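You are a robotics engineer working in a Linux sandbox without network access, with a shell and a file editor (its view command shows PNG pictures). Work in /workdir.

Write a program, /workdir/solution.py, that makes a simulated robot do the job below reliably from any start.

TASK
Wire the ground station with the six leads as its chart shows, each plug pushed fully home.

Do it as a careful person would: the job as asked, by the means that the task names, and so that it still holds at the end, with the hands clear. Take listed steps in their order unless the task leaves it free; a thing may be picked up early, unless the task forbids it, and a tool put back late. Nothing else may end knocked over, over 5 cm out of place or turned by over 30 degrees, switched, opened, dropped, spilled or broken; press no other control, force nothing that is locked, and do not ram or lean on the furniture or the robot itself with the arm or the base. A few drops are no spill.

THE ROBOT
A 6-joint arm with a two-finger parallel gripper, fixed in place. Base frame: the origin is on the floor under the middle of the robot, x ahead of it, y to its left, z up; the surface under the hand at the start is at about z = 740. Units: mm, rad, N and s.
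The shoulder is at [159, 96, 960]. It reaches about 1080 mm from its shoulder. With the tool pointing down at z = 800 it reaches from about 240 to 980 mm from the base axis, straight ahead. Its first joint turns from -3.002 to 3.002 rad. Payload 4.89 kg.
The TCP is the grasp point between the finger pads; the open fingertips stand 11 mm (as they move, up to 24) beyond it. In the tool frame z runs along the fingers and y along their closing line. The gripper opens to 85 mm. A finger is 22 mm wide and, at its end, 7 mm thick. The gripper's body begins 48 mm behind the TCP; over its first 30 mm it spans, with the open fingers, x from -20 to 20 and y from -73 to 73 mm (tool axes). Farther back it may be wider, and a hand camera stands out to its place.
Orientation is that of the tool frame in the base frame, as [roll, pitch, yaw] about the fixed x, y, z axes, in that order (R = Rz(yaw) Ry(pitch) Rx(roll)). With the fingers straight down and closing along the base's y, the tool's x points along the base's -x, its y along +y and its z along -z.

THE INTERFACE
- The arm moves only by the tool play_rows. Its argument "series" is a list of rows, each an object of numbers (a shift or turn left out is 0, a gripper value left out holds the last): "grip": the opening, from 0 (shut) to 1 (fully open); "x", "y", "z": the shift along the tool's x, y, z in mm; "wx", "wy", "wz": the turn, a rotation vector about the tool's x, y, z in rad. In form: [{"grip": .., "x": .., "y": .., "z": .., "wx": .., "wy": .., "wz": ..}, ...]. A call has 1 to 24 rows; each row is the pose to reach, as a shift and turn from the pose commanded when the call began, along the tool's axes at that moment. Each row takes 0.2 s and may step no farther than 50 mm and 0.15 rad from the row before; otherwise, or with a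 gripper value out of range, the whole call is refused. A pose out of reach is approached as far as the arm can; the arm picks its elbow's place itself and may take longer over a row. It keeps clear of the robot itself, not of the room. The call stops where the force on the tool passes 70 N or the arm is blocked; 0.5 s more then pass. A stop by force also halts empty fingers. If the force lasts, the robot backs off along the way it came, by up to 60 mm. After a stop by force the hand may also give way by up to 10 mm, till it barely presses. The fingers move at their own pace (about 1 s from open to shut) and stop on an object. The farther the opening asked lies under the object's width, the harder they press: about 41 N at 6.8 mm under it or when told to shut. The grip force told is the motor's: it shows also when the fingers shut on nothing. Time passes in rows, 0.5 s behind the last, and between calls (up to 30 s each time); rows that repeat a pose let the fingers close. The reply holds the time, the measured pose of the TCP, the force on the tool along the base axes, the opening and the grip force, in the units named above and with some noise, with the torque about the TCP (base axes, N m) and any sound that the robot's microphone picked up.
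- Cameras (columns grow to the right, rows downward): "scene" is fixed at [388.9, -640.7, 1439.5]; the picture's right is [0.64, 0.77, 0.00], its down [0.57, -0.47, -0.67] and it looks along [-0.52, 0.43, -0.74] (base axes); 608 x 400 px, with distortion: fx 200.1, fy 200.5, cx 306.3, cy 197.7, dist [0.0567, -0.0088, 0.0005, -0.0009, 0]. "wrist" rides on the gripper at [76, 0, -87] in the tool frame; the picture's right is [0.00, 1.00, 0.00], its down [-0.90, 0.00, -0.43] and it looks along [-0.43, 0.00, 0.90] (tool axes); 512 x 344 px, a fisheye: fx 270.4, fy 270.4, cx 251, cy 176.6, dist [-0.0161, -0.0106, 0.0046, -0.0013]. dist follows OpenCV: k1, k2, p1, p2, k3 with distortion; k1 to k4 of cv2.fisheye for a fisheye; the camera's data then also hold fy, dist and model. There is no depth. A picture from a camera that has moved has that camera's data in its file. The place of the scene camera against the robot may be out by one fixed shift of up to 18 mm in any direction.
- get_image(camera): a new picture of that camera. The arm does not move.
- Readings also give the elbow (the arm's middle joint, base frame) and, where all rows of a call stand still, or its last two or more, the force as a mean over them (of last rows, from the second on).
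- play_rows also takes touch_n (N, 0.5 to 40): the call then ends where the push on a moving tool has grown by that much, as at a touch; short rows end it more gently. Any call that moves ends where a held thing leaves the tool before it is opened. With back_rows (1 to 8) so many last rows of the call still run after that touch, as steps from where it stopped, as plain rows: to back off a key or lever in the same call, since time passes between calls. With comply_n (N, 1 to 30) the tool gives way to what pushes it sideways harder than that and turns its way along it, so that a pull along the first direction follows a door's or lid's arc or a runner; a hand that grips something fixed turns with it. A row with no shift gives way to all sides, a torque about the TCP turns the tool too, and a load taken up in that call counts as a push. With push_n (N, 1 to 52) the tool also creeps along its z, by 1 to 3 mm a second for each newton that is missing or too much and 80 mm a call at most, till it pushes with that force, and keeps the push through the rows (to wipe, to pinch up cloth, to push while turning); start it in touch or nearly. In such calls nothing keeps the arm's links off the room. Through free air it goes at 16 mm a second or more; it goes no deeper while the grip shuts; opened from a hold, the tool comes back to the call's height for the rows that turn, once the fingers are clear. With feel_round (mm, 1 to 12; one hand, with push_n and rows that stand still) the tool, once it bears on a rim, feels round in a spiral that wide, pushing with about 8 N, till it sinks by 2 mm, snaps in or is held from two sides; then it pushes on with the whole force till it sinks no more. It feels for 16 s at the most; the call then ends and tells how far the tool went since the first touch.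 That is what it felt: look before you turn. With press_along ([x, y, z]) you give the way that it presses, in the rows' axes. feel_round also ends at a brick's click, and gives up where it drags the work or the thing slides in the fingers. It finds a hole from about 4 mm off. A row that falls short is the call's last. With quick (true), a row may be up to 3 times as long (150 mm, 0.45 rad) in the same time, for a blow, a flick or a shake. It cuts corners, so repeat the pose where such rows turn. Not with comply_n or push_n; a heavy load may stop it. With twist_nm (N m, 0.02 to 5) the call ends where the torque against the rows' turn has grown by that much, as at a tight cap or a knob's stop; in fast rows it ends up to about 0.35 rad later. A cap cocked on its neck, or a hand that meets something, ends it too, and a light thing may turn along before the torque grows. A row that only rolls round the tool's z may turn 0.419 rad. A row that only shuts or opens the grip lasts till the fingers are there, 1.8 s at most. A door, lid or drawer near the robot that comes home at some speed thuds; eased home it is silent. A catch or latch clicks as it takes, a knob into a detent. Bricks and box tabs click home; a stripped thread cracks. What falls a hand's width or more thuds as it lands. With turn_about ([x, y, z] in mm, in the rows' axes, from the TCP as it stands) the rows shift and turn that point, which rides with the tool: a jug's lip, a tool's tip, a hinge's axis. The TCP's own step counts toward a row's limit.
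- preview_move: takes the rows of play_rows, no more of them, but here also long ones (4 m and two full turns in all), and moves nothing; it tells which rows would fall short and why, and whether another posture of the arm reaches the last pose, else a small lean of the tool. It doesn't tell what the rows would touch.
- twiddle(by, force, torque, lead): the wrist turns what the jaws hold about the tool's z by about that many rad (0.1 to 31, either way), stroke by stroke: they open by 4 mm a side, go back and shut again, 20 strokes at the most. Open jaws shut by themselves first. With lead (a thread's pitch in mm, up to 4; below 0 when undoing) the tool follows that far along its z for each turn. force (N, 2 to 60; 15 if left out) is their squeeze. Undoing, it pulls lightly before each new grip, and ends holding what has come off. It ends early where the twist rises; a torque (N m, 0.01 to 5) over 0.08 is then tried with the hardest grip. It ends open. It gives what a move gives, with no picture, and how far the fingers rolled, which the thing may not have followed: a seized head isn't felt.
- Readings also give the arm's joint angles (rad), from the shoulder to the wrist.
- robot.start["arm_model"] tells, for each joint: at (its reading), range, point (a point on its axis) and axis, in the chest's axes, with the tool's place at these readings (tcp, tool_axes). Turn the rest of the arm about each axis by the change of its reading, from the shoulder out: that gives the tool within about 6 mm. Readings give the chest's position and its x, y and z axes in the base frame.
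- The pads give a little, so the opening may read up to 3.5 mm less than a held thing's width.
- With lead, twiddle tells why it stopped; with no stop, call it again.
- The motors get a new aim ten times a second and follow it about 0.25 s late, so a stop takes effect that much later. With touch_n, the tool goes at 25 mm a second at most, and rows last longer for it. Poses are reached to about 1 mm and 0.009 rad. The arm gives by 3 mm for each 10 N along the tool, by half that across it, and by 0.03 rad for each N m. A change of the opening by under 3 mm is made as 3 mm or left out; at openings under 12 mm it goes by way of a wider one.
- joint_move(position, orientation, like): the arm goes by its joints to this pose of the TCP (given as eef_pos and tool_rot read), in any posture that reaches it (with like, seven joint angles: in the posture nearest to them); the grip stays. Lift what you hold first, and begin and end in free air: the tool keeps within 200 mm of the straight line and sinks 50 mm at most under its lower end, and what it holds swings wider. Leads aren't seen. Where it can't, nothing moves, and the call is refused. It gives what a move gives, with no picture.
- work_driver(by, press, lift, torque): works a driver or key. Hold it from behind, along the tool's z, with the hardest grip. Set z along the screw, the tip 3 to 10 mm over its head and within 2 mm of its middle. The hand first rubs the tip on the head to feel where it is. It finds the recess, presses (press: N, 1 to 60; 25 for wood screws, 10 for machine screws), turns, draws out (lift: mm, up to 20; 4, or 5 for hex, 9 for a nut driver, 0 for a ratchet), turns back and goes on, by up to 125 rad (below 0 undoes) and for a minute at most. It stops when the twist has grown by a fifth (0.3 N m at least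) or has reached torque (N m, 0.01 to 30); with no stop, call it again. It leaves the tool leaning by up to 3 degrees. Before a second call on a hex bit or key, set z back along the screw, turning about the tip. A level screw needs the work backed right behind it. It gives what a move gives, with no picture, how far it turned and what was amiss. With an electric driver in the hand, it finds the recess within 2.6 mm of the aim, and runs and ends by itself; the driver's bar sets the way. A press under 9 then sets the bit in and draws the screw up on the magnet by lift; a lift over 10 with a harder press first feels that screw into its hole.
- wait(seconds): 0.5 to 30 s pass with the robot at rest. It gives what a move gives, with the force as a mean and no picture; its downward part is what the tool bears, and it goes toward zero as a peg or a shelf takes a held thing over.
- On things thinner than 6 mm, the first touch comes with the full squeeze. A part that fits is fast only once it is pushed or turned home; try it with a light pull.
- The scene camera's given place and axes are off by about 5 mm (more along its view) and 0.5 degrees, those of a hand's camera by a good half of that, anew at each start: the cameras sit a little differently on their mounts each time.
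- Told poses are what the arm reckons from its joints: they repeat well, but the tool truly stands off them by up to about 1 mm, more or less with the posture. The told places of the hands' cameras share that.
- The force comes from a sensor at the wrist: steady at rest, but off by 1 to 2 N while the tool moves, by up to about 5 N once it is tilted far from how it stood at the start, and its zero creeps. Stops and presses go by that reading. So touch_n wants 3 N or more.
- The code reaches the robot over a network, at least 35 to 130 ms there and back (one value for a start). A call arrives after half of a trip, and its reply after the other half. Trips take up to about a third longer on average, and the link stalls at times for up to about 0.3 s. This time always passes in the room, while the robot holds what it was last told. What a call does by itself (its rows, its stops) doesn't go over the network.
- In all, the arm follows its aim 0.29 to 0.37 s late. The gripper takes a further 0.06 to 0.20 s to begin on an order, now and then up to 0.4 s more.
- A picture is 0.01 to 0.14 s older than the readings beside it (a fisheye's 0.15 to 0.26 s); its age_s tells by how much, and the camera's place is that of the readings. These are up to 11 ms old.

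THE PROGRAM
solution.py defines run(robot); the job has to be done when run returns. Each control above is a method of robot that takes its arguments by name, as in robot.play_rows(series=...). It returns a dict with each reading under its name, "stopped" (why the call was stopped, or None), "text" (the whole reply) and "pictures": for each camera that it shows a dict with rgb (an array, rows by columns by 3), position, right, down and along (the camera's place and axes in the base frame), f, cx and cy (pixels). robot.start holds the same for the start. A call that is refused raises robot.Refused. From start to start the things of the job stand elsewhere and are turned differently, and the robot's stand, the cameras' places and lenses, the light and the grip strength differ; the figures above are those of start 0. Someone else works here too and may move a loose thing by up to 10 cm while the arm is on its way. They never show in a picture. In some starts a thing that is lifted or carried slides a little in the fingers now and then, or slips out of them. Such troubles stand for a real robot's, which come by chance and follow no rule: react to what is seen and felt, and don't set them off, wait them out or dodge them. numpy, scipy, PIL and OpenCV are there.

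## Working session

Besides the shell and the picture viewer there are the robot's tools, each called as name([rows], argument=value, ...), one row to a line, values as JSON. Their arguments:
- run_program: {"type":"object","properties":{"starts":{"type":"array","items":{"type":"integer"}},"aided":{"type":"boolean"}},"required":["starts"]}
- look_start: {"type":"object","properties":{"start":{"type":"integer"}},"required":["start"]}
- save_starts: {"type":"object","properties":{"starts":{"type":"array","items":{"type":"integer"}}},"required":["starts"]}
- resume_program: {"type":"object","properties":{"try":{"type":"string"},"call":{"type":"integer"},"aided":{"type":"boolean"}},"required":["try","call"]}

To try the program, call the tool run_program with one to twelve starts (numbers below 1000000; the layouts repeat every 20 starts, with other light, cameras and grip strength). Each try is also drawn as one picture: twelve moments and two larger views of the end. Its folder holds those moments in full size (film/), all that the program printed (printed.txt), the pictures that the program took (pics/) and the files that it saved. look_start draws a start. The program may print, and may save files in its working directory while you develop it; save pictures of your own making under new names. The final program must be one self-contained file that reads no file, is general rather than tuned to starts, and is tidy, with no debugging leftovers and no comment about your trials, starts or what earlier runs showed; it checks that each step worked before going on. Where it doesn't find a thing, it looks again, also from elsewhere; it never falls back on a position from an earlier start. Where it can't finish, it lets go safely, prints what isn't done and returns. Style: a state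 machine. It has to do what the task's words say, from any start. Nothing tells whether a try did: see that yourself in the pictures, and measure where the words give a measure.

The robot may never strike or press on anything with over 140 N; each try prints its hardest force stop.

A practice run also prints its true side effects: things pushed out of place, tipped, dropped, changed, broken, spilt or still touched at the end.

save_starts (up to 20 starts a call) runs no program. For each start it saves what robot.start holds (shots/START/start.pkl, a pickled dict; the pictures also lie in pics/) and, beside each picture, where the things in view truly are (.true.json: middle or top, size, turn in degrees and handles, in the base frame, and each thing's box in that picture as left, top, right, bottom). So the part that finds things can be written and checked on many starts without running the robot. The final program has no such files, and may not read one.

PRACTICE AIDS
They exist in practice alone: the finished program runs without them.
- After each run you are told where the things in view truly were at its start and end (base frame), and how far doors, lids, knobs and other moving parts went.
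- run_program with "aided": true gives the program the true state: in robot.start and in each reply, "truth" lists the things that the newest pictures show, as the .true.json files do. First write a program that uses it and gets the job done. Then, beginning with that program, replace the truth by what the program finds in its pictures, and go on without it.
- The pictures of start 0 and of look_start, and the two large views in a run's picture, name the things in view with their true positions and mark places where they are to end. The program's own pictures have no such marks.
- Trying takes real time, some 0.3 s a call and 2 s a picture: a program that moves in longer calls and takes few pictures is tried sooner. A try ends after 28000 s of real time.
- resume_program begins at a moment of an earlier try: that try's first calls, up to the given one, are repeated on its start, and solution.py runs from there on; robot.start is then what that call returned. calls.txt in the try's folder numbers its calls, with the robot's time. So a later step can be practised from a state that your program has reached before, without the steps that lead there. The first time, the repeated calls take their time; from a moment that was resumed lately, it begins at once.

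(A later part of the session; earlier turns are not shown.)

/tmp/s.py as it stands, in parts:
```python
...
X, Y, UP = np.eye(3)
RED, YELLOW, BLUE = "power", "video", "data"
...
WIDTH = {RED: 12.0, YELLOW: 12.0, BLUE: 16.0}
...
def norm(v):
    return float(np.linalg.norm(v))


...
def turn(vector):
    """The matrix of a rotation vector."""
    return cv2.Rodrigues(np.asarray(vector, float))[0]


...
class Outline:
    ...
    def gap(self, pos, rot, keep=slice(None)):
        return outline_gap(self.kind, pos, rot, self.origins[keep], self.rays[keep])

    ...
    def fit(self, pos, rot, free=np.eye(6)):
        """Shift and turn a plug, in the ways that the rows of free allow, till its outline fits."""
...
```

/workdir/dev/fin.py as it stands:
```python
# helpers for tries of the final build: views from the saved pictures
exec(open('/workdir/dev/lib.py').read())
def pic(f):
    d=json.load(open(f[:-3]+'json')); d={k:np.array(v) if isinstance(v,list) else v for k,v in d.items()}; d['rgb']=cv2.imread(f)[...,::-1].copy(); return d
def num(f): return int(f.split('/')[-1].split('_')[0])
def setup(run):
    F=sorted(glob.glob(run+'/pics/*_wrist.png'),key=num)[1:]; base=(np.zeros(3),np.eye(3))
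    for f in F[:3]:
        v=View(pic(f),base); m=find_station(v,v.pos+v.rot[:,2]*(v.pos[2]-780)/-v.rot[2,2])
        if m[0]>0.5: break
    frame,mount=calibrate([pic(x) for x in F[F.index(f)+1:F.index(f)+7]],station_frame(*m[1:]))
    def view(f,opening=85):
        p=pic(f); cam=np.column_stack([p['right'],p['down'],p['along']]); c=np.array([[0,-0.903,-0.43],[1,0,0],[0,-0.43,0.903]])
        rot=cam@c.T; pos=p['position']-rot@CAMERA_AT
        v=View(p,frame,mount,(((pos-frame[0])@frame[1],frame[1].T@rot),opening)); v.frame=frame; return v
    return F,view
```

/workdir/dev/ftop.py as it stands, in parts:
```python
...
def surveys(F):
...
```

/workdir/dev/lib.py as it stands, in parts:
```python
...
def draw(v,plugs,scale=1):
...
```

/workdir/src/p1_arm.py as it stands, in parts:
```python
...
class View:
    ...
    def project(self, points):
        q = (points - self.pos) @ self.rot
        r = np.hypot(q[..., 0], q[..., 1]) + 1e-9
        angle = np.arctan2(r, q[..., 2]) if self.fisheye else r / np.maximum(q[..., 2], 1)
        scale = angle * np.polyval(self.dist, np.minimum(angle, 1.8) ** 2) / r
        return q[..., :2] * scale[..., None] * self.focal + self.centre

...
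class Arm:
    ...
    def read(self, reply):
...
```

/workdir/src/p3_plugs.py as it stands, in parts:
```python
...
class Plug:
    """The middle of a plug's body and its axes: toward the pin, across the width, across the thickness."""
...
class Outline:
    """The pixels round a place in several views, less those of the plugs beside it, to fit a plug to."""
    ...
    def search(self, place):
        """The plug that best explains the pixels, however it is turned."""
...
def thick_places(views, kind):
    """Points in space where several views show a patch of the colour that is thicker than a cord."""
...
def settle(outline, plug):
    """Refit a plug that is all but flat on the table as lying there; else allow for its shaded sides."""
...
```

```bash
cd /workdir && cat dev/lib.py | head -40; cat > dev/pair.py <<'EOF'
exec(open('/workdir/dev/ftop.py').read().split("if __name__")[0])
F,view=setup('runs/035_start119'); S=surveys(F)
print(len(S))
for k in (11,12,14,18):
    V=[view(f) for f in S[k]]
    for place in thick_places(V,YELLOW):
        if norm(place-np.array([-243,-187,6]))>30: continue
        o=Outline(V,YELLOW,place)
        single=settle(o,o.search(place))
        kind=YELLOW
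        middle=np.r_[place[:2],6]
        def match(pair):
            return min(o.match(a.pos, a.rot, o.gap(b.pos, b.rot) > 0.5) for a, b in (pair, pair[::-1]))
        pairs=[[Plug(kind, middle + rot[:, 1] * side * (WIDTH[kind] + 1) / 2, rot) for side in (-1, 1)] for rot in map(plug_axes, np.arange(0, math.tau, math.tau / 16))]
        print(k,place.round(),o.views,single,[round(match(p),2) for p in pairs])
        a,b=max(pairs,key=match)
        for _ in range(6):
            a,b=b,Outline(V,kind,place,[b]).fit(a.pos,a.rot,FLAT)
            print('    ',a,b)
EOF
python3 dev/pair.py
```

```text
import glob,pickle,sys,time,json,os
exec(''.join(open(f).read() for f in sorted(glob.glob('/workdir/src/p*.py'))))
np.set_printoptions(precision=1,suppress=True,linewidth=200)
def mkview(d):
    v=View.__new__(View); v.__dict__.update(d); v.fisheye=True; v.colours=None; return v
def load(p): return [mkview(d) for d in pickle.load(open(p,'rb'))]
def draw(v,plugs,scale=1):
    im=cv2.resize(np.ascontiguousarray(v.rgb[...,::-1]),None,fx=scale,fy=scale,interpolation=cv2.INTER_CUBIC)
    for p in plugs:
        h=np.array([BODY,WIDTH[p.kind],THICKNESS[p.kind]])/2
        C=np.array(list(itertools.product((-1,1),repeat=3)))*h@p.rot.T+p.pos
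        f=lambda P:((v.project(P)+0.5)*scale-0.5).round().astype(np.int32)
        cv2.polylines(im,[cv2.convexHull(f(C))],True,(0,0,0) if p.kind!=BLUE else (255,255,255),1)
        cv2.line(im,f(p.along(13)).tolist(),f(p.along(13+PIN[p.kind])).tolist(),(0,255,0),1)
    return im
def truth(v):
    T=v.truth['things'] if isinstance(v.truth,dict) else v.truth; out=[]
    for t in T:
        if 'plug' in t['name']:
            k=t['name'].split()[0]; c=(np.array(t['centre'])-v.frame[0])@v.frame[1]; h=math.radians(t['yaw']-90)-heading_of(v.frame[1][:,0])
            out.append((k,c,wrap(h),t.get('tilt')))
    return out
class FakeRobot:
    class Refused(Exception): pass
    def __init__(s,start): s.start=pickle.load(open(f'/workdir/shots/{start%20}/start.pkl','rb'))
    def preview_move(s,series): return {'text':'every row is in reach'}
def loadv(p):
    d,plugged,more=pickle.load(open(p,'rb')); return [mkview(x) for x in d],plugged,more
35
11 [-244. -187.    5.] 6 v(-243.3 -185.7 6.0 h24 t-0 r0 m0.45) [0.49, 0.38, 0.47, 0.51, 0.51, 0.51, 0.53, 0.48, 0.44, 0.46, 0.52, 0.39, 0.35, 0.45, 0.49, 0.46]
     v(-248.1 -191.4 6.0 h135 t-0 r0 m0.00) v(-236.6 -183.9 6.0 h94 t-0 r0 m0.69)
     v(-236.6 -183.9 6.0 h94 t-0 r0 m0.69) v(-249.1 -193.2 6.0 h126 t-0 r0 m0.52)
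     v(-249.1 -193.2 6.0 h126 t-0 r0 m0.52) v(-237.0 -183.5 6.0 h91 t-0 r0 m0.70)
     v(-237.0 -183.5 6.0 h91 t-0 r0 m0.70) v(-249.2 -193.1 6.0 h121 t-0 r0 m0.53)
     v(-249.2 -193.1 6.0 h121 t-0 r0 m0.53) v(-237.1 -183.6 6.0 h87 t-0 r0 m0.71)
     v(-237.1 -183.6 6.0 h87 t-0 r0 m0.71) v(-249.5 -192.9 6.0 h116 t-0 r0 m0.53)
11 [-244. -188.    5.] 6 v(-243.4 -185.3 6.0 h25 t-0 r0 m0.46) [0.46, 0.4, 0.46, 0.52, 0.52, 0.53, 0.53, 0.49, 0.44, 0.5, 0.54, 0.41, 0.39, 0.48, 0.51, 0.46]
     v(-239.5 -192.1 6.0 h-135 t-0 r0 m0.00) v(-253.1 -189.8 6.0 h-135 t-0 r0 m0.59)
     v(-253.1 -189.8 6.0 h-135 t-0 r0 m0.59) v(-243.8 -195.9 6.0 h-126 t-0 r0 m0.62)
     v(-243.8 -195.9 6.0 h-126 t-0 r0 m0.62) v(-254.7 -190.9 6.0 h-135 t-0 r0 m0.59)
     v(-254.7 -190.9 6.0 h-135 t-0 r0 m0.59) v(-244.3 -196.1 6.0 h-127 t-0 r0 m0.61)
     v(-244.3 -196.1 6.0 h-127 t-0 r0 m0.61) v(-255.2 -191.3 6.0 h-135 t-0 r0 m0.58)
     v(-255.2 -191.3 6.0 h-135 t-0 r0 m0.58) v(-244.2 -195.9 6.0 h-127 t-0 r0 m0.62)
11 [-245. -189.    5.] 6 v(-243.4 -185.6 6.0 h25 t-0 r0 m0.45) [0.43, 0.45, 0.39, 0.48, 0.47, 0.57, 0.54, 0.46, 0.43, 0.59, 0.59, 0.41, 0.44, 0.55, 0.53, 0.47]
     v(-240.0 -193.9 6.0 h-135 t-0 r0 m0.00) v(-253.1 -189.9 6.0 h-135 t-0 r0 m0.58)
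     v(-253.1 -189.9 6.0 h-135 t-0 r0 m0.58) v(-244.0 -196.1 6.0 h-127 t-0 r0 m0.62)
     v(-244.0 -196.1 6.0 h-127 t-0 r0 m0.62) v(-254.7 -190.8 6.0 h-135 t-0 r0 m0.60)
     v(-254.7 -190.8 6.0 h-135 t-0 r0 m0.60) v(-244.5 -196.2 6.0 h-127 t-0 r0 m0.61)
     v(-244.5 -196.2 6.0 h-127 t-0 r0 m0.61) v(-255.3 -191.3 6.0 h-135 t-0 r0 m0.58)
     v(-255.3 -191.3 6.0 h-135 t-0 r0 m0.58) v(-244.5 -196.1 6.0 h-127 t-0 r0 m0.60)
11 [-244. -189.    5.] 6 v(-243.4 -185.7 6.0 h24 t-0 r0 m0.44) [0.47, 0.45, 0.41, 0.49, 0.49, 0.55, 0.54, 0.46, 0.41, 0.55, 0.56, 0.41, 0.43, 0.53, 0.54, 0.48]
     v(-239.4 -193.2 6.0 h-135 t-0 r0 m0.00) v(-252.9 -189.7 6.0 h-135 t-0 r0 m0.58)
     v(-252.9 -189.7 6.0 h-135 t-0 r0 m0.58) v(-244.0 -196.1 6.0 h-127 t-0 r0 m0.62)
     v(-244.0 -196.1 6.0 h-127 t-0 r0 m0.62) v(-254.7 -190.9 6.0 h-135 t-0 r0 m0.59)
     v(-254.7 -190.9 6.0 h-135 t-0 r0 m0.59) v(-244.4 -196.1 6.0 h-127 t-0 r0 m0.61)
     v(-244.4 -196.1 6.0 h-127 t-0 r0 m0.61) v(-255.3 -191.3 6.0 h-135 t-0 r0 m0.58)
     v(-255.3 -191.3 6.0 h-135 t-0 r0 m0.58) v(-244.2 -195.9 6.0 h-127 t-0 r0 m0.61)
11 [-244. -190.    5.] 6 v(-243.4 -185.3 6.0 h25 t-0 r0 m0.46) [0.46, 0.47, 0.36, 0.47, 0.44, 0.54, 0.53, 0.42, 0.42, 0.6, 0.57, 0.42, 0.48, 0.56, 0.53, 0.48]
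     v(-241.7 -196.1 6.0 h-158 t-0 r0 m0.00) v(-251.1 -187.8 6.0 h-139 t-0 r0 m0.59)
     v(-251.1 -187.8 6.0 h-139 t-0 r0 m0.59) v(-247.9 -198.9 6.0 h-133 t-0 r0 m0.58)
     v(-247.9 -198.9 6.0 h-133 t-0 r0 m0.58) v(-252.0 -187.9 6.0 h-138 t-0 r0 m0.72)
     v(-252.0 -187.9 6.0 h-138 t-0 r0 m0.72) v(-248.1 -198.8 6.0 h-132 t-0 r0 m0.58)
     v(-248.1 -198.8 6.0 h-132 t-0 r0 m0.58) v(-253.2 -189.0 6.0 h-137 t-0 r0 m0.68)
     v(-253.2 -189.0 6.0 h-137 t-0 r0 m0.68) v(-248.1 -198.8 6.0 h-132 t-0 r0 m0.56)
11 [-243. -190.    5.] 6 v(-243.4 -185.1 6.0 h26 t-0 r0 m0.47) [0.48, 0.53, 0.34, 0.48, 0.48, 0.55, 0.51, 0.4, 0.4, 0.56, 0.55, 0.41, 0.45, 0.57, 0.52, 0.48]
     v(-237.2 -187.3 6.0 h-67 t-0 r0 m0.00) v(-251.5 -194.9 6.0 h-103 t-0 r0 m0.60)
     v(-251.5 -194.9 6.0 h-103 t-0 r0 m0.60) v(-237.7 -188.1 6.0 h-100 t-0 r0 m0.66)
     v(-237.7 -188.1 6.0 h-100 t-0 r0 m0.66) v(-253.5 -196.7 6.0 h-115 t-0 r0 m0.55)
     v(-253.5 -196.7 6.0 h-115 t-0 r0 m0.55) v(-237.8 -188.6 6.0 h-102 t-0 r0 m0.66)
     v(-237.8 -188.6 6.0 h-102 t-0 r0 m0.66) v(-253.7 -196.7 6.0 h-115 t-0 r0 m0.55)
     v(-253.7 -196.7 6.0 h-115 t-0 r0 m0.55) v(-238.0 -188.9 6.0 h-103 t-0 r0 m0.66)
12 [-243. -189.    5.] 6 v(-243.0 -187.4 7.9 h21 t-9 r56 m0.42) [0.48, 0.52, 0.34, 0.49, 0.5, 0.55, 0.53, 0.42, 0.38, 0.56, 0.56, 0.39, 0.42, 0.55, 0.53, 0.48]
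     v(-238.3 -193.8 6.0 h-135 t-0 r0 m0.00) v(-252.5 -189.7 6.0 h-136 t-0 r0 m0.58)
     v(-252.5 -189.7 6.0 h-136 t-0 r0 m0.58) v(-243.5 -196.5 6.0 h-127 t-0 r0 m0.62)
     v(-243.5 -196.5 6.0 h-127 t-0 r0 m0.62) v(-254.8 -191.3 6.0 h-135 t-0 r0 m0.58)
     v(-254.8 -191.3 6.0 h-135 t-0 r0 m0.58) v(-244.0 -196.5 6.0 h-126 t-0 r0 m0.61)
     v(-244.0 -196.5 6.0 h-126 t-0 r0 m0.61) v(-254.9 -191.3 6.0 h-135 t-0 r0 m0.58)
     v(-254.9 -191.3 6.0 h-135 t-0 r0 m0.58) v(-244.0 -196.5 6.0 h-127 t-0 r0 m0.61)
12 [-244. -190.    5.] 6 v(-243.1 -187.4 7.5 h21 t-9 r48 m0.42) [0.44, 0.5, 0.33, 0.47, 0.45, 0.54, 0.53, 0.41, 0.41, 0.56, 0.58, 0.41, 0.46, 0.56, 0.54, 0.47]
     v(-238.9 -194.6 6.0 h-135 t-0 r0 m0.00) v(-252.7 -189.9 6.0 h-136 t-0 r0 m0.57)
     v(-252.7 -189.9 6.0 h-136 t-0 r0 m0.57) v(-243.6 -196.6 6.0 h-127 t-0 r0 m0.62)
     v(-243.6 -196.6 6.0 h-127 t-0 r0 m0.62) v(-254.8 -191.3 6.0 h-135 t-0 r0 m0.58)
     v(-254.8 -191.3 6.0 h-135 t-0 r0 m0.58) v(-244.0 -196.6 6.0 h-127 t-0 r0 m0.61)
     v(-244.0 -196.6 6.0 h-127 t-0 r0 m0.61) v(-254.9 -191.3 6.0 h-135 t-0 r0 m0.58)
     v(-254.9 -191.3 6.0 h-135 t-0 r0 m0.58) v(-244.0 -196.5 6.0 h-126 t-0 r0 m0.61)
12 [-244. -190.    5.] 6 v(-243.3 -186.9 7.7 h23 t-9 r-45 m0.43) [0.43, 0.48, 0.36, 0.47, 0.46, 0.55, 0.54, 0.43, 0.42, 0.58, 0.59, 0.4, 0.44, 0.56, 0.54, 0.47]
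     v(-239.3 -194.4 6.0 h-135 t-0 r0 m0.00) v(-252.7 -189.8 6.0 h-136 t-0 r0 m0.57)
     v(-252.7 -189.8 6.0 h-136 t-0 r0 m0.57) v(-243.6 -196.6 6.0 h-127 t-0 r0 m0.62)
     v(-243.6 -196.6 6.0 h-127 t-0 r0 m0.62) v(-254.8 -191.3 6.0 h-135 t-0 r0 m0.58)
     v(-254.8 -191.3 6.0 h-135 t-0 r0 m0.58) v(-244.0 -196.5 6.0 h-126 t-0 r0 m0.61)
     v(-244.0 -196.5 6.0 h-126 t-0 r0 m0.61) v(-254.9 -191.3 6.0 h-135 t-0 r0 m0.58)
     v(-254.9 -191.3 6.0 h-135 t-0 r0 m0.58) v(-244.0 -196.5 6.0 h-127 t-0 r0 m0.61)
12 [-243. -189.    5.] 6 v(-243.0 -186.1 6.0 h24 t-0 r0 m0.43) [0.48, 0.51, 0.36, 0.49, 0.51, 0.54, 0.53, 0.43, 0.4, 0.54, 0.55, 0.4, 0.42, 0.54, 0.53, 0.47]
     v(-238.3 -193.5 6.0 h-135 t-0 r0 m0.00) v(-252.5 -189.7 6.0 h-135 t-0 r0 m0.58)
     v(-252.5 -189.7 6.0 h-135 t-0 r0 m0.58) v(-243.5 -196.5 6.0 h-127 t-0 r0 m0.62)
     v(-243.5 -196.5 6.0 h-127 t-0 r0 m0.62) v(-254.8 -191.3 6.0 h-135 t-0 r0 m0.58)
     v(-254.8 -191.3 6.0 h-135 t-0 r0 m0.58) v(-244.0 -196.5 6.0 h-126 t-0 r0 m0.61)
     v(-244.0 -196.5 6.0 h-126 t-0 r0 m0.61) v(-254.9 -191.3 6.0 h-135 t-0 r0 m0.58)
     v(-254.9 -191.3 6.0 h-135 t-0 r0 m0.58) v(-244.1 -196.5 6.0 h-127 t-0 r0 m0.61)
12 [-243. -188.    5.] 6 v(-243.1 -187.2 7.7 h22 t-9 r53 m0.41) [0.52, 0.44, 0.41, 0.5, 0.52, 0.53, 0.53, 0.45, 0.41, 0.49, 0.55, 0.39, 0.38, 0.51, 0.52, 0.48]
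     v(-238.0 -192.5 6.0 h-135 t-0 r0 m0.00) v(-252.5 -189.6 6.0 h-135 t-0 r0 m0.59)
     v(-252.5 -189.6 6.0 h-135 t-0 r0 m0.59) v(-243.2 -196.2 6.0 h-126 t-0 r0 m0.63)
     v(-243.2 -196.2 6.0 h-126 t-0 r0 m0.63) v(-254.8 -191.3 6.0 h-135 t-0 r0 m0.58)
     v(-254.8 -191.3 6.0 h-135 t-0 r0 m0.58) v(-243.4 -196.2 6.0 h-126 t-0 r0 m0.62)
     v(-243.4 -196.2 6.0 h-126 t-0 r0 m0.62) v(-254.9 -191.4 6.0 h-135 t-0 r0 m0.58)
     v(-254.9 -191.4 6.0 h-135 t-0 r0 m0.58) v(-243.3 -196.1 6.0 h-126 t-0 r0 m0.62)
12 [-242. -189.    8.] 6 v(-243.2 -185.9 8.5 h24 t-11 r-86 m0.45) [0.5, 0.55, 0.34, 0.49, 0.53, 0.55, 0.5, 0.41, 0.38, 0.53, 0.55, 0.39, 0.42, 0.56, 0.52, 0.48]
     v(-236.1 -186.6 6.0 h-67 t-0 r0 m0.00) v(-250.8 -195.1 6.0 h-104 t-0 r0 m0.59)
     v(-250.8 -195.1 6.0 h-104 t-0 r0 m0.59) v(-236.8 -187.9 6.0 h-98 t-0 r0 m0.69)
     v(-236.8 -187.9 6.0 h-98 t-0 r0 m0.69) v(-252.8 -196.7 6.0 h-115 t-0 r0 m0.53)
     v(-252.8 -196.7 6.0 h-115 t-0 r0 m0.53) v(-237.3 -189.2 6.0 h-101 t-0 r0 m0.66)
     v(-237.3 -189.2 6.0 h-101 t-0 r0 m0.66) v(-253.4 -196.8 6.0 h-116 t-0 r0 m0.54)
     v(-253.4 -196.8 6.0 h-116 t-0 r0 m0.54) v(-237.7 -189.7 6.0 h-103 t-0 r0 m0.67)
14 [-243. -189.    5.] 6 v(-243.1 -185.9 6.0 h24 t-0 r0 m0.44) [0.49, 0.52, 0.37, 0.49, 0.53, 0.54, 0.51, 0.42, 0.4, 0.54, 0.54, 0.4, 0.42, 0.54, 0.5, 0.48]
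     v(-248.7 -191.4 6.0 h112 t-0 r0 m0.00) v(-236.7 -183.7 6.0 h83 t-0 r0 m0.75)
     v(-236.7 -183.7 6.0 h83 t-0 r0 m0.75) v(-250.6 -190.7 6.0 h73 t-0 r0 m0.51)
     v(-250.6 -190.7 6.0 h73 t-0 r0 m0.51) v(-237.0 -184.2 6.0 h68 t-0 r0 m0.69)
     v(-237.0 -184.2 6.0 h68 t-0 r0 m0.69) v(-250.2 -188.6 6.0 h58 t-0 r0 m0.54)
     v(-250.2 -188.6 6.0 h58 t-0 r0 m0.54) v(-237.6 -184.9 6.0 h62 t-0 r0 m0.62)
     v(-237.6 -184.9 6.0 h62 t-0 r0 m0.62) v(-251.2 -189.0 6.0 h58 t-0 r0 m0.57)
14 [-244. -189.    5.] 6 v(-243.4 -186.9 6.7 h23 t-8 r-31 m0.42) [0.47, 0.48, 0.38, 0.49, 0.47, 0.55, 0.54, 0.44, 0.43, 0.57, 0.58, 0.4, 0.41, 0.54, 0.53, 0.48]
     v(-239.1 -193.7 6.0 h-135 t-0 r0 m0.00) v(-253.4 -190.4 6.0 h-135 t-0 r0 m0.58)
     v(-253.4 -190.4 6.0 h-135 t-0 r0 m0.58) v(-243.5 -196.2 6.0 h-126 t-0 r0 m0.63)
     v(-243.5 -196.2 6.0 h-126 t-0 r0 m0.63) v(-255.0 -191.4 6.0 h-135 t-0 r0 m0.59)
     v(-255.0 -191.4 6.0 h-135 t-0 r0 m0.59) v(-243.7 -196.2 6.0 h-126 t-0 r0 m0.62)
     v(-243.7 -196.2 6.0 h-126 t-0 r0 m0.62) v(-255.4 -191.8 6.0 h-134 t-0 r0 m0.58)
     v(-255.4 -191.8 6.0 h-134 t-0 r0 m0.58) v(-243.8 -196.1 6.0 h-126 t-0 r0 m0.62)
14 [-244. -188.    5.] 6 v(-242.9 -186.7 8.5 h50 t-1 r43 m0.40) [0.47, 0.44, 0.41, 0.5, 0.51, 0.54, 0.54, 0.46, 0.43, 0.53, 0.55, 0.4, 0.39, 0.51, 0.51, 0.48]
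     v(-239.0 -192.9 6.0 h-135 t-0 r0 m0.00) v(-253.4 -190.4 6.0 h-135 t-0 r0 m0.59)
     v(-253.4 -190.4 6.0 h-135 t-0 r0 m0.59) v(-243.4 -196.1 6.0 h-126 t-0 r0 m0.63)
     v(-243.4 -196.1 6.0 h-126 t-0 r0 m0.63) v(-255.0 -191.4 6.0 h-135 t-0 r0 m0.59)
     v(-255.0 -191.4 6.0 h-135 t-0 r0 m0.59) v(-243.7 -196.1 6.0 h-126 t-0 r0 m0.62)
     v(-243.7 -196.1 6.0 h-126 t-0 r0 m0.62) v(-255.4 -191.8 6.0 h-134 t-0 r0 m0.58)
     v(-255.4 -191.8 6.0 h-134 t-0 r0 m0.58) v(-243.8 -196.1 6.0 h-126 t-0 r0 m0.62)
14 [-244. -190.    5.] 6 v(-243.3 -185.9 6.0 h24 t-0 r0 m0.44) [0.45, 0.49, 0.35, 0.47, 0.46, 0.55, 0.54, 0.43, 0.41, 0.58, 0.57, 0.4, 0.43, 0.56, 0.54, 0.48]
     v(-241.3 -195.8 6.0 h-158 t-0 r0 m0.00) v(-251.4 -188.3 6.0 h-138 t-0 r0 m0.59)
     v(-251.4 -188.3 6.0 h-138 t-0 r0 m0.59) v(-245.8 -197.7 6.0 h-130 t-0 r0 m0.59)
     v(-245.8 -197.7 6.0 h-130 t-0 r0 m0.59) v(-254.8 -191.0 6.0 h-136 t-0 r0 m0.59)
     v(-254.8 -191.0 6.0 h-136 t-0 r0 m0.59) v(-244.1 -196.4 6.0 h-127 t-0 r0 m0.63)
     v(-244.1 -196.4 6.0 h-127 t-0 r0 m0.63) v(-255.1 -191.4 6.0 h-135 t-0 r0 m0.58)
     v(-255.1 -191.4 6.0 h-135 t-0 r0 m0.58) v(-243.8 -196.2 6.0 h-126 t-0 r0 m0.62)
14 [-243. -190.    5.] 6 v(-243.4 -186.3 6.8 h24 t-8 r0 m0.43) [0.44, 0.51, 0.34, 0.47, 0.45, 0.53, 0.52, 0.41, 0.41, 0.58, 0.56, 0.42, 0.47, 0.57, 0.53, 0.47]
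     v(-240.9 -196.2 6.0 h-158 t-0 r0 m0.00) v(-250.9 -187.9 6.0 h-139 t-0 r0 m0.59)
     v(-250.9 -187.9 6.0 h-139 t-0 r0 m0.59) v(-247.2 -198.9 6.0 h-133 t-0 r0 m0.59)
     v(-247.2 -198.9 6.0 h-133 t-0 r0 m0.59) v(-254.0 -190.1 6.0 h-137 t-0 r0 m0.61)
     v(-254.0 -190.1 6.0 h-137 t-0 r0 m0.61) v(-247.1 -198.5 6.0 h-130 t-0 r0 m0.57)
     v(-247.1 -198.5 6.0 h-130 t-0 r0 m0.57) v(-255.0 -191.1 6.0 h-136 t-0 r0 m0.60)
     v(-255.0 -191.1 6.0 h-136 t-0 r0 m0.60) v(-244.3 -196.5 6.0 h-127 t-0 r0 m0.62)
14 [-243. -187.    5.] 6 v(-243.2 -186.1 6.0 h24 t-0 r0 m0.43) [0.5, 0.41, 0.43, 0.51, 0.53, 0.52, 0.53, 0.47, 0.42, 0.49, 0.53, 0.39, 0.37, 0.48, 0.5, 0.47]
     v(-249.3 -187.4 6.0 h90 t-0 r0 m0.00) v(-237.2 -184.7 6.0 h68 t-0 r0 m0.74)
     v(-237.2 -184.7 6.0 h68 t-0 r0 m0.74) v(-250.1 -188.4 6.0 h58 t-0 r0 m0.54)
     v(-250.1 -188.4 6.0 h58 t-0 r0 m0.54) v(-237.5 -184.9 6.0 h62 t-0 r0 m0.62)
     v(-237.5 -184.9 6.0 h62 t-0 r0 m0.62) v(-251.2 -188.9 6.0 h58 t-0 r0 m0.56)
     v(-251.2 -188.9 6.0 h58 t-0 r0 m0.56) v(-237.9 -185.1 6.0 h59 t-0 r0 m0.59)
     v(-237.9 -185.1 6.0 h59 t-0 r0 m0.59) v(-251.4 -188.9 6.0 h58 t-0 r0 m0.57)
18 [-245. -190.    5.] 6 v(-243.3 -186.9 7.1 h22 t-9 r64 m0.43) [0.4, 0.45, 0.37, 0.45, 0.4, 0.53, 0.53, 0.44, 0.44, 0.61, 0.59, 0.42, 0.47, 0.55, 0.52, 0.47]
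     v(-242.5 -196.4 6.0 h-158 t-0 r0 m0.00) v(-251.4 -188.0 6.0 h-139 t-0 r0 m0.59)
     v(-251.4 -188.0 6.0 h-139 t-0 r0 m0.59) v(-247.9 -198.9 6.0 h-134 t-0 r0 m0.59)
     v(-247.9 -198.9 6.0 h-134 t-0 r0 m0.59) v(-252.2 -188.1 6.0 h-138 t-0 r0 m0.70)
     v(-252.2 -188.1 6.0 h-138 t-0 r0 m0.70) v(-248.3 -199.1 6.0 h-133 t-0 r0 m0.59)
     v(-248.3 -199.1 6.0 h-133 t-0 r0 m0.59) v(-252.2 -188.1 6.0 h-138 t-0 r0 m0.72)
     v(-252.2 -188.1 6.0 h-138 t-0 r0 m0.72) v(-248.4 -199.1 6.0 h-133 t-0 r0 m0.59)
18 [-242. -187.    5.] 6 v(-245.5 -189.4 6.2 h173 t-5 r28 m0.43) [0.52, 0.42, 0.45, 0.51, 0.5, 0.52, 0.53, 0.47, 0.41, 0.46, 0.54, 0.37, 0.34, 0.49, 0.51, 0.49]
     v(-237.5 -191.3 6.0 h-135 t-0 r0 m0.00) v(-252.7 -190.0 6.0 h-134 t-0 r0 m0.57)
     v(-252.7 -190.0 6.0 h-134 t-0 r0 m0.57) v(-243.5 -195.9 6.0 h-126 t-0 r0 m0.63)
     v(-243.5 -195.9 6.0 h-126 t-0 r0 m0.63) v(-254.5 -191.0 6.0 h-135 t-0 r0 m0.59)
     v(-254.5 -191.0 6.0 h-135 t-0 r0 m0.59) v(-244.3 -196.2 6.0 h-127 t-0 r0 m0.62)
     v(-244.3 -196.2 6.0 h-127 t-0 r0 m0.62) v(-255.1 -191.3 6.0 h-135 t-0 r0 m0.58)
     v(-255.1 -191.3 6.0 h-135 t-0 r0 m0.58) v(-244.2 -196.1 6.0 h-127 t-0 r0 m0.62)
18 [-243. -187.    5.] 6 v(-245.4 -189.3 6.1 h172 t-4 r45 m0.43) [0.51, 0.46, 0.43, 0.52, 0.51, 0.53, 0.53, 0.46, 0.41, 0.49, 0.53, 0.39, 0.36, 0.5, 0.53, 0.48]
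     v(-237.9 -192.0 6.0 h-135 t-0 r0 m0.00) v(-252.7 -190.0 6.0 h-134 t-0 r0 m0.58)
     v(-252.7 -190.0 6.0 h-134 t-0 r0 m0.58) v(-243.4 -195.9 6.0 h-126 t-0 r0 m0.63)
     v(-243.4 -195.9 6.0 h-126 t-0 r0 m0.63) v(-254.6 -191.1 6.0 h-135 t-0 r0 m0.60)
     v(-254.6 -191.1 6.0 h-135 t-0 r0 m0.60) v(-244.2 -196.2 6.0 h-127 t-0 r0 m0.62)
     v(-244.2 -196.2 6.0 h-127 t-0 r0 m0.62) v(-255.1 -191.3 6.0 h-135 t-0 r0 m0.58)
     v(-255.1 -191.3 6.0 h-135 t-0 r0 m0.58) v(-244.2 -196.1 6.0 h-127 t-0 r0 m0.62)
18 [-243. -189.    5.] 6 v(-243.2 -186.4 6.0 h23 t-0 r0 m0.41) [0.49, 0.53, 0.39, 0.51, 0.54, 0.56, 0.52, 0.44, 0.39, 0.55, 0.55, 0.42, 0.4, 0.55, 0.52, 0.48]
     v(-248.8 -191.2 6.0 h112 t-0 r0 m0.00) v(-236.9 -183.7 6.0 h83 t-0 r0 m0.75)
     v(-236.9 -183.7 6.0 h83 t-0 r0 m0.75) v(-250.7 -190.7 6.0 h69 t-0 r0 m0.50)
     v(-250.7 -190.7 6.0 h69 t-0 r0 m0.50) v(-237.3 -184.3 6.0 h68 t-0 r0 m0.69)
     v(-237.3 -184.3 6.0 h68 t-0 r0 m0.69) v(-250.6 -188.8 6.0 h57 t-0 r0 m0.55)
     v(-250.6 -188.8 6.0 h57 t-0 r0 m0.55) v(-237.8 -185.0 6.0 h61 t-0 r0 m0.62)
     v(-237.8 -185.0 6.0 h61 t-0 r0 m0.62) v(-251.0 -188.7 6.0 h58 t-0 r0 m0.56)
18 [-244. -190.    5.] 6 v(-243.4 -186.2 6.0 h24 t-0 r0 m0.42) [0.42, 0.45, 0.38, 0.47, 0.45, 0.56, 0.54, 0.45, 0.43, 0.59, 0.58, 0.42, 0.44, 0.55, 0.52, 0.47]
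     v(-242.0 -195.6 6.0 h-158 t-0 r0 m0.00) v(-251.6 -188.2 6.0 h-138 t-0 r0 m0.58)
     v(-251.6 -188.2 6.0 h-138 t-0 r0 m0.58) v(-247.4 -198.6 6.0 h-133 t-0 r0 m0.60)
     v(-247.4 -198.6 6.0 h-133 t-0 r0 m0.60) v(-254.6 -190.2 6.0 h-138 t-0 r0 m0.60)
     v(-254.6 -190.2 6.0 h-138 t-0 r0 m0.60) v(-245.2 -196.8 6.0 h-129 t-0 r0 m0.61)
     v(-245.2 -196.8 6.0 h-129 t-0 r0 m0.61) v(-254.7 -190.7 6.0 h-136 t-0 r0 m0.60)
     v(-254.7 -190.7 6.0 h-136 t-0 r0 m0.60) v(-245.0 -196.5 6.0 h-129 t-0 r0 m0.60)
18 [-243. -191.    5.] 6 v(-243.3 -186.1 6.0 h24 t-0 r0 m0.42) [0.49, 0.54, 0.32, 0.46, 0.47, 0.5, 0.48, 0.39, 0.39, 0.53, 0.53, 0.43, 0.48, 0.56, 0.51, 0.47]
     v(-236.8 -188.3 6.0 h-67 t-0 r0 m0.00) v(-251.7 -195.2 6.0 h-104 t-0 r0 m0.60)
     v(-251.7 -195.2 6.0 h-104 t-0 r0 m0.60) v(-237.6 -188.1 6.0 h-100 t-0 r0 m0.67)
     v(-237.6 -188.1 6.0 h-100 t-0 r0 m0.67) v(-253.3 -196.6 6.0 h-114 t-0 r0 m0.57)
     v(-253.3 -196.6 6.0 h-114 t-0 r0 m0.57) v(-237.7 -188.6 6.0 h-102 t-0 r0 m0.67)
     v(-237.7 -188.6 6.0 h-102 t-0 r0 m0.67) v(-253.5 -196.5 6.0 h-115 t-0 r0 m0.57)
     v(-253.5 -196.5 6.0 h-115 t-0 r0 m0.57) v(-237.7 -188.7 6.0 h-102 t-0 r0 m0.66)
```

```bash
cd /workdir && cat > dev/pair.py <<'EOF'
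exec(open('/workdir/dev/ftop.py').read().split("if __name__")[0])
F,view=setup('runs/035_start119'); S=surveys(F)
def joint(o,pair):
    def place(x): return [Plug(p.kind,p.pos+(d[0],d[1],0),turn(UP*d[2]/12)@p.rot) for p,d in zip(pair,x.reshape(2,3))]
    gap=lambda pr,keep: np.minimum(*(o.gap(p.pos,p.rot,keep) for p in pr))
    def err(x):
        return np.r_[0.5-0.5*np.tanh(gap(place(x),keep)/(2*blur))-o.values[keep],0.1*x]
    for reach,soft in ((8,1.),(4,0.)):
        keep=np.flatnonzero(gap(pair,slice(None))<reach); blur=o.blur[keep]+soft
        pair=place(least_squares(err,np.zeros(6),loss='soft_l1',f_scale=.3,ftol=1e-3,max_nfev=12).x)
    g=gap(pair,slice(None))
    return pair,o.values[g<-.4].mean()-o.values[(g>1)&(g<4.5)].mean(), np.mean((0.5-0.5*np.tanh(g/(2*o.blur))-o.values)**2)
ims=[]
for k in (11,14):
    V=[view(f) for f in S[k]]
    place=[p for p in thick_places(V,YELLOW) if norm(p-np.array([-243,-187,6]))<30][0]
    o=Outline(V,YELLOW,place); kind=YELLOW; middle=np.r_[place[:2],6]
    res=[]
    for rot in map(plug_axes, np.arange(0, math.tau, math.tau / 16)):
        r=joint(o,[Plug(kind, middle + rot[:, 1] * side * (WIDTH[kind] + 1) / 2, rot) for side in (-1, 1)]); res.append(r); print(k,r)
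    best=max(res,key=lambda r:r[1])[0]
    for v in sorted(V,key=lambda v:norm(v.pos-place))[:3]:
        c=(v.project(place)*8).astype(int); im=draw(v,best,8); im=cv2.copyMakeBorder(im,300,300,300,300,0); ims.append(im[c[1]+100:c[1]+500,c[0]+100:c[0]+500])
cv2.imwrite('view/a.png',np.vstack([np.hstack(ims[:3]),np.hstack(ims[3:])]))
EOF
python3 dev/pair.py
```

```text
11 ([v(-243.0 -194.4 6.0 h11 t-0 r0 m0.00), v(-242.3 -180.7 6.0 h31 t-0 r0 m0.00)], np.float32(0.71006685), np.float64(0.0525700039502283))
11 ([v(-242.0 -195.3 6.0 h33 t-0 r0 m0.00), v(-243.0 -181.3 6.0 h32 t-0 r0 m0.00)], np.float32(0.84177345), np.float64(0.024484223395576578))
11 ([v(-242.0 -195.3 6.0 h33 t-0 r0 m0.00), v(-243.0 -181.3 6.0 h32 t-0 r0 m0.00)], np.float32(0.84185064), np.float64(0.024484620605084315))
11 ([v(-237.9 -184.8 6.0 h62 t-0 r0 m0.00), v(-250.8 -188.5 6.0 h57 t-0 r0 m0.00)], np.float32(0.6306159), np.float64(0.06202476534348907))
11 ([v(-237.6 -184.5 6.0 h65 t-0 r0 m0.00), v(-250.4 -188.4 6.0 h58 t-0 r0 m0.00)], np.float32(0.64149094), np.float64(0.06209868892821359))
11 ([v(-237.2 -184.8 6.0 h71 t-0 r0 m0.00), v(-249.6 -188.1 6.0 h60 t-0 r0 m0.00)], np.float32(0.631822), np.float64(0.06594216637720009))
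11 ([v(-238.4 -184.9 6.0 h127 t-0 r0 m0.00), v(-250.9 -193.5 6.0 h162 t-0 r0 m0.00)], np.float32(0.5350112), np.float64(0.10696667412591498))
11 ([v(-246.3 -184.1 6.0 h-147 t-0 r0 m0.00), v(-251.7 -200.0 6.0 h-159 t-0 r0 m0.00)], np.float32(0.6466636), np.float64(0.07109276113540408))
11 ([v(-247.8 -185.0 6.0 h-148 t-0 r0 m0.00), v(-250.1 -199.7 6.0 h-155 t-0 r0 m0.00)], np.float32(0.6667793), np.float64(0.07026217959619087))
11 ([v(-249.5 -186.3 6.0 h-143 t-0 r0 m0.00), v(-248.8 -199.3 6.0 h-151 t-0 r0 m0.00)], np.float32(0.66983944), np.float64(0.0704018365987612))
11 ([v(-252.3 -188.4 6.0 h-137 t-0 r0 m0.00), v(-244.8 -196.3 6.0 h-129 t-0 r0 m0.00)], np.float32(0.67672896), np.float64(0.06771152170944908))
11 ([v(-253.4 -189.7 6.0 h-135 t-0 r0 m0.00), v(-243.6 -195.3 6.0 h-129 t-0 r0 m0.00)], np.float32(0.66674674), np.float64(0.0672714863862402))
11 ([v(-252.7 -196.0 6.0 h-115 t-0 r0 m0.00), v(-237.8 -188.8 6.0 h-102 t-0 r0 m0.00)], np.float32(0.623286), np.float64(0.07400981134074436))
11 ([v(-252.3 -195.8 6.0 h-112 t-0 r0 m0.00), v(-237.8 -188.7 6.0 h-102 t-0 r0 m0.00)], np.float32(0.6349075), np.float64(0.07449394294244076))
11 ([v(-250.2 -194.4 6.0 h-44 t-0 r0 m0.00), v(-238.1 -185.4 6.0 h-61 t-0 r0 m0.00)], np.float32(0.5372587), np.float64(0.11593538577926235))
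11 ([v(-242.9 -194.4 6.0 h11 t-0 r0 m0.00), v(-242.2 -180.8 6.0 h31 t-0 r0 m0.00)], np.float32(0.7142697), np.float64(0.05262662794681452))
14 ([v(-242.4 -194.5 6.0 h11 t-0 r0 m0.00), v(-242.0 -180.8 6.0 h31 t-0 r0 m0.00)], np.float32(0.7253369), np.float64(0.05195554535337613))
14 ([v(-241.8 -195.5 6.0 h33 t-0 r0 m0.00), v(-242.7 -181.2 6.0 h32 t-0 r0 m0.00)], np.float32(0.8420287), np.float64(0.024353623123459064))
14 ([v(-241.8 -195.5 6.0 h33 t-0 r0 m0.00), v(-242.7 -181.2 6.0 h32 t-0 r0 m0.00)], np.float32(0.8417157), np.float64(0.024358761637700576))
14 ([v(-237.6 -184.8 6.0 h62 t-0 r0 m0.00), v(-250.7 -188.6 6.0 h58 t-0 r0 m0.00)], np.float32(0.64052415), np.float64(0.06267734874135195))
14 ([v(-237.3 -184.6 6.0 h65 t-0 r0 m0.00), v(-250.2 -188.4 6.0 h58 t-0 r0 m0.00)], np.float32(0.6510884), np.float64(0.06278737070586458))
14 ([v(-236.9 -184.4 6.0 h73 t-0 r0 m0.00), v(-250.0 -189.1 6.0 h63 t-0 r0 m0.00)], np.float32(0.6385023), np.float64(0.06966829309180729))
14 ([v(-237.6 -184.8 6.0 h119 t-0 r0 m0.00), v(-251.1 -193.9 6.0 h159 t-0 r0 m0.00)], np.float32(0.51648796), np.float64(0.10802159540307314))
14 ([v(-245.7 -184.1 6.0 h-153 t-0 r0 m0.00), v(-252.3 -200.4 6.0 h-160 t-0 r0 m0.00)], np.float32(0.62876624), np.float64(0.07175989369375335))
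14 ([v(-247.7 -185.2 6.0 h-146 t-0 r0 m0.00), v(-250.8 -200.1 6.0 h-156 t-0 r0 m0.00)], np.float32(0.64982074), np.float64(0.07040595058716115))
14 ([v(-249.5 -186.5 6.0 h-143 t-0 r0 m0.00), v(-248.7 -199.6 6.0 h-151 t-0 r0 m0.00)], np.float32(0.66711456), np.float64(0.07082750204480162))
14 ([v(-253.6 -190.0 6.0 h-135 t-0 r0 m0.00), v(-244.1 -196.3 6.0 h-128 t-0 r0 m0.00)], np.float32(0.6653914), np.float64(0.06612934994235423))
14 ([v(-254.1 -190.7 6.0 h-134 t-0 r0 m0.00), v(-243.2 -195.5 6.0 h-126 t-0 r0 m0.00)], np.float32(0.6621352), np.float64(0.06571113871413774))
14 ([v(-252.7 -196.2 6.0 h-116 t-0 r0 m0.00), v(-237.2 -188.7 6.0 h-100 t-0 r0 m0.00)], np.float32(0.6037365), np.float64(0.07500421616839271))
14 ([v(-252.3 -196.1 6.0 h-113 t-0 r0 m0.00), v(-237.3 -188.4 6.0 h-99 t-0 r0 m0.00)], np.float32(0.6194343), np.float64(0.07561086747988004))
14 ([v(-248.3 -194.9 6.0 h5 t-0 r0 m0.00), v(-236.6 -184.4 6.0 h-69 t-0 r0 m0.00)], np.float32(0.48825333), np.float64(0.09541538661574644))
14 ([v(-242.6 -194.5 6.0 h11 t-0 r0 m0.00), v(-242.0 -180.7 6.0 h31 t-0 r0 m0.00)], np.float32(0.7235063), np.float64(0.05206480140133058))
```

View /workdir/view/a.png

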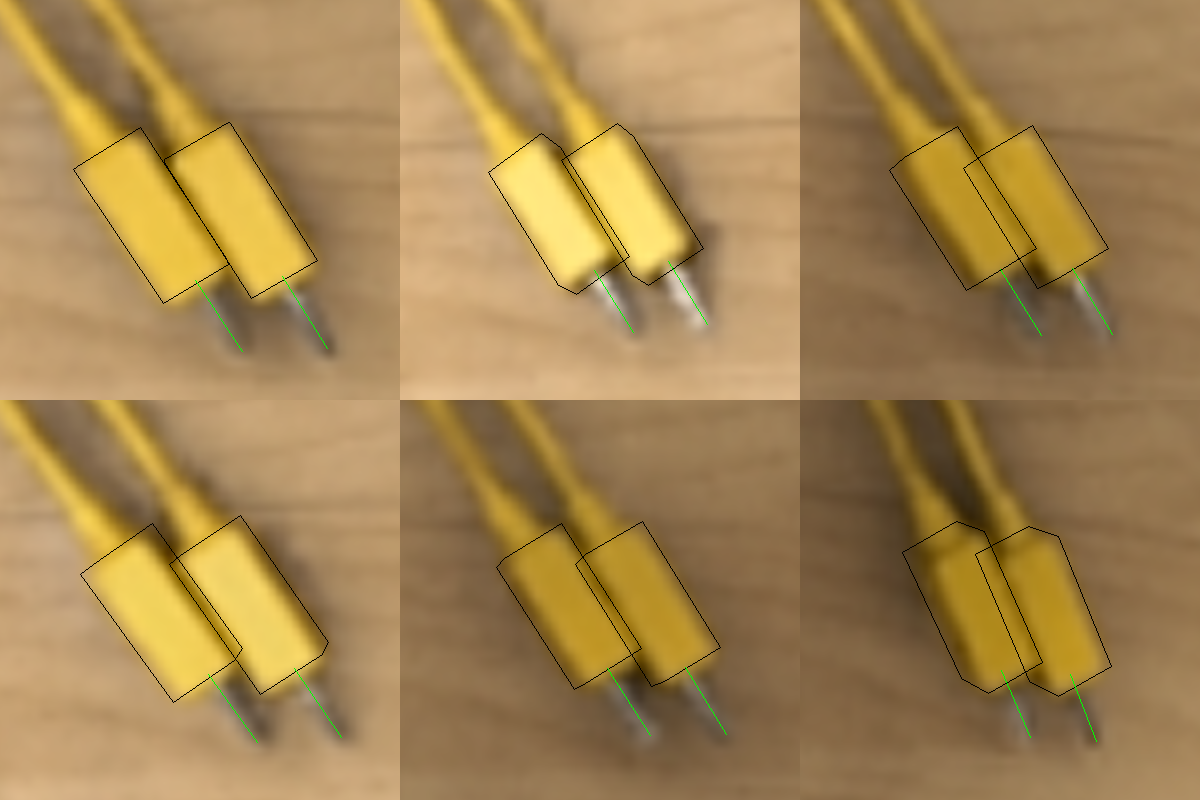

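```bash
cd /workdir && cat dev/build.sh; ls dev; cat dev/ed.py; cat dev/ckpt.py 2>/dev/null; cat dev/bench.py; cat dev/rounds.py
```

```text
#!/bin/bash
# build.sh [final | checkpoint path]
cd /workdir
if [ "$1" = final ]; then cat src/p*.py | grep -v '# DEV$' > /tmp/s.py; python3 dev/tidy.py /tmp/s.py > solution.py
else (cat src/p*.py; echo; echo "RESUME = '${1:+/workdir/$1}'"; echo "DEV_DOUBTS = ${DOUBTS:-4}"; cat dev/devtail.py $EXTRA) > solution.py; fi
python3 -m py_compile solution.py && wc -l solution.py
base.py
bench.py
build.sh
cm.py
devtail.py
drop.py
e1.py
e2.py
e3.py
e4.py
e5.py
e6.py
e7.py
e8.py
ed.py
endcheck.py
exp.py
fin.py
frames.pkl
ftop.py
held.pkl
hv.py
kin.py
land.py
lib.py
lint.py
mont.py
pair.py
pairs.py
rounds.py
sc.py
short.sh
station.py
stop.py
sum.sh
sv.py
t1.py
t10.py
t11.py
t12.py
t13.py
t14.py
t15.py
t16.py
t17.py
t18.py
t19.py
t2.py
t20.py
t21.py
t22.py
t23.py
t24.py
t25.py
t26.py
t27.py
t28.py
t29.py
t3.py
t30.py
t31.py
t32.py
t33.py
t34.py
t4.py
t5.py
t6.py
t7.py
t8.py
t9.py
tidy.py
top.py
tracer.py
x1.py
zoom.py
def sub(path, a, b):
    path='/workdir/src/'+path; s=open(path).read(); assert s.count(a)==1, (path,a,s.count(a)); open(path,'w').write(s.replace(a,b))
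def block(path, start, end, new):
    path='/workdir/src/'+path; s=open(path).read(); assert s.count(start)==1,(start,s.count(start)); i=s.index(start); j=s.index(end,i) if end else len(s); open(path,'w').write(s[:i]+new+s[j:])
def add(path, new):
    path='/workdir/src/'+path; s=open(path).read().rstrip('\n'); open(path,'w').write(s+'\n'+new)
P0,P1,P2,P3,P4,P5='p0_head.py','p1_arm.py','p2_station.py','p3_plugs.py','p4_plan.py','p5_job.py'
# bench.py [variant.py] : finder on first surveys (against the truth) and on hard cases
import os; os.environ['OMP_NUM_THREADS']='1'; os.environ['OPENBLAS_NUM_THREADS']='1'
exec(open('/workdir/dev/lib.py').read())
cv2.setNumThreads(1)
for f in sys.argv[1:]: exec(open(f).read())
import multiprocessing as mp
def true_plugs(s,frame):
    out={}
    for c in ('scene','wrist'):
        for t in json.load(open(f'shots/{s%20}/pics/000_{c}.true.json'))['things']:
            if 'plug' in t['name']:
                p=(np.array(t['centre'])-frame[0])@frame[1]; out[tuple(t['centre'])]=(t['name'].split()[0],p)
    return list(out.values())
def first(d):
    s=int(d.split('start')[1]); V=loadv(glob.glob(d+'/v001_*')[0])[0]; T=true_plugs(s,V[0].frame); res=[]
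    for k in (RED,YELLOW,BLUE):
        P=find_plugs(V,k); n={RED:6,YELLOW:4,BLUE:2}[k]; real=[p for p in P if p.pos[0]<-50 and p.pos[2]<14 and abs(heading_of(p.axis))<1][:n]
        errs=[]
        for p in real:
            ds=[(p.pos-c)@p.rot for kk,c in T if kk==k and norm(p.pos-c)<12]
            if ds: errs.append(ds[0])
        res.append((k,n-len(real),[p.match for p in real],errs,[p for p in P if not any(p is r for r in real)],sum(abs(p.axis[2])>1e-6 for p in real)))
    return d,res
HARD=[('029_start54',25,YELLOW),('029_start54',41,YELLOW),('029_start54',43,YELLOW),('029_start54',55,YELLOW),('028_start66',21,RED),('028_start66',27,RED),('029_start58',37,RED),('029_start58',67,YELLOW)]
def hard(a):
    V,pl,_=loadv(glob.glob(f'runs/{a[0]}/v{a[1]:03d}_*')[0]); return a,[p for p in find_plugs(V,a[2]) if all(norm(p.pos-seat_of(n))>16 for n in pl)]
if __name__=='__main__':
    D=sorted(glob.glob('runs/02[89]_*'))+sorted(glob.glob('runs/025_*'))[:int(os.environ.get('N',6))]
    with mp.Pool(2) as pool:
        for a,P in pool.map(hard,HARD): print(a,P)
        R=pool.map(first,D,1) if not os.environ.get('H') else []
    for i,k in enumerate((RED,YELLOW,BLUE) if R else ()):
        M=np.array(sum((r[i][2] for _,r in R),[])); E=np.array(sum((r[i][3] for _,r in R),[])); G=sum((r[i][4] for _,r in R),[])
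        print(k,'missed',[(d[-2:],r[i][1]) for d,r in R if r[i][1]],'match pct 0,5,50',np.round(np.percentile(M,[0,5,50]),2).tolist(),'err mean',E.mean(0).round(2).tolist(),'sd',E.std(0).round(2).tolist(),'notflat',sum(r[i][5] for _,r in R),'/',len(M),'ghosts',G[:6])
# rounds.py run... : the rounds between surveys that were not the plain look, look, held, held
import sys,glob,json
for run in sys.argv[1:]:
    F=sorted((f for f in glob.glob(run+'/pics/*_wrist.json')),key=lambda f:int(f.split('/')[-1].split('_')[0]))[1:]
    T=[float(l.split()[1]) for l in open(run+'/calls.txt') if 'get_image' in l]
    Z=[json.load(open(f))['position'][2] for f in F]; N=[f.split('/')[-1].split('_')[0] for f in F]
    assert len(T)==len(F),(len(T),len(F))
    i=7; rounds=[]; cur=[]
    while i<len(F):
        if all(z>1040 for z in Z[i:i+6]) and i+6<=len(F):
            if i>8: rounds.append(cur)
            cur=[]; j=i
            while j<len(F) and j<i+7 and Z[j]>1040: j+=1
            i=j
        else: cur.append(i); i+=1
    odd=['r%d:%s'%(k,','.join(N[i] for i in r)) + ('' if len(r)!=4 else '(slow)') for k,r in enumerate(rounds) if len(r)!=4 or T[r[-1]+1]-T[r[-1]]>38]
    print(run.split('start')[1],'rounds',len(rounds),*odd)
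```

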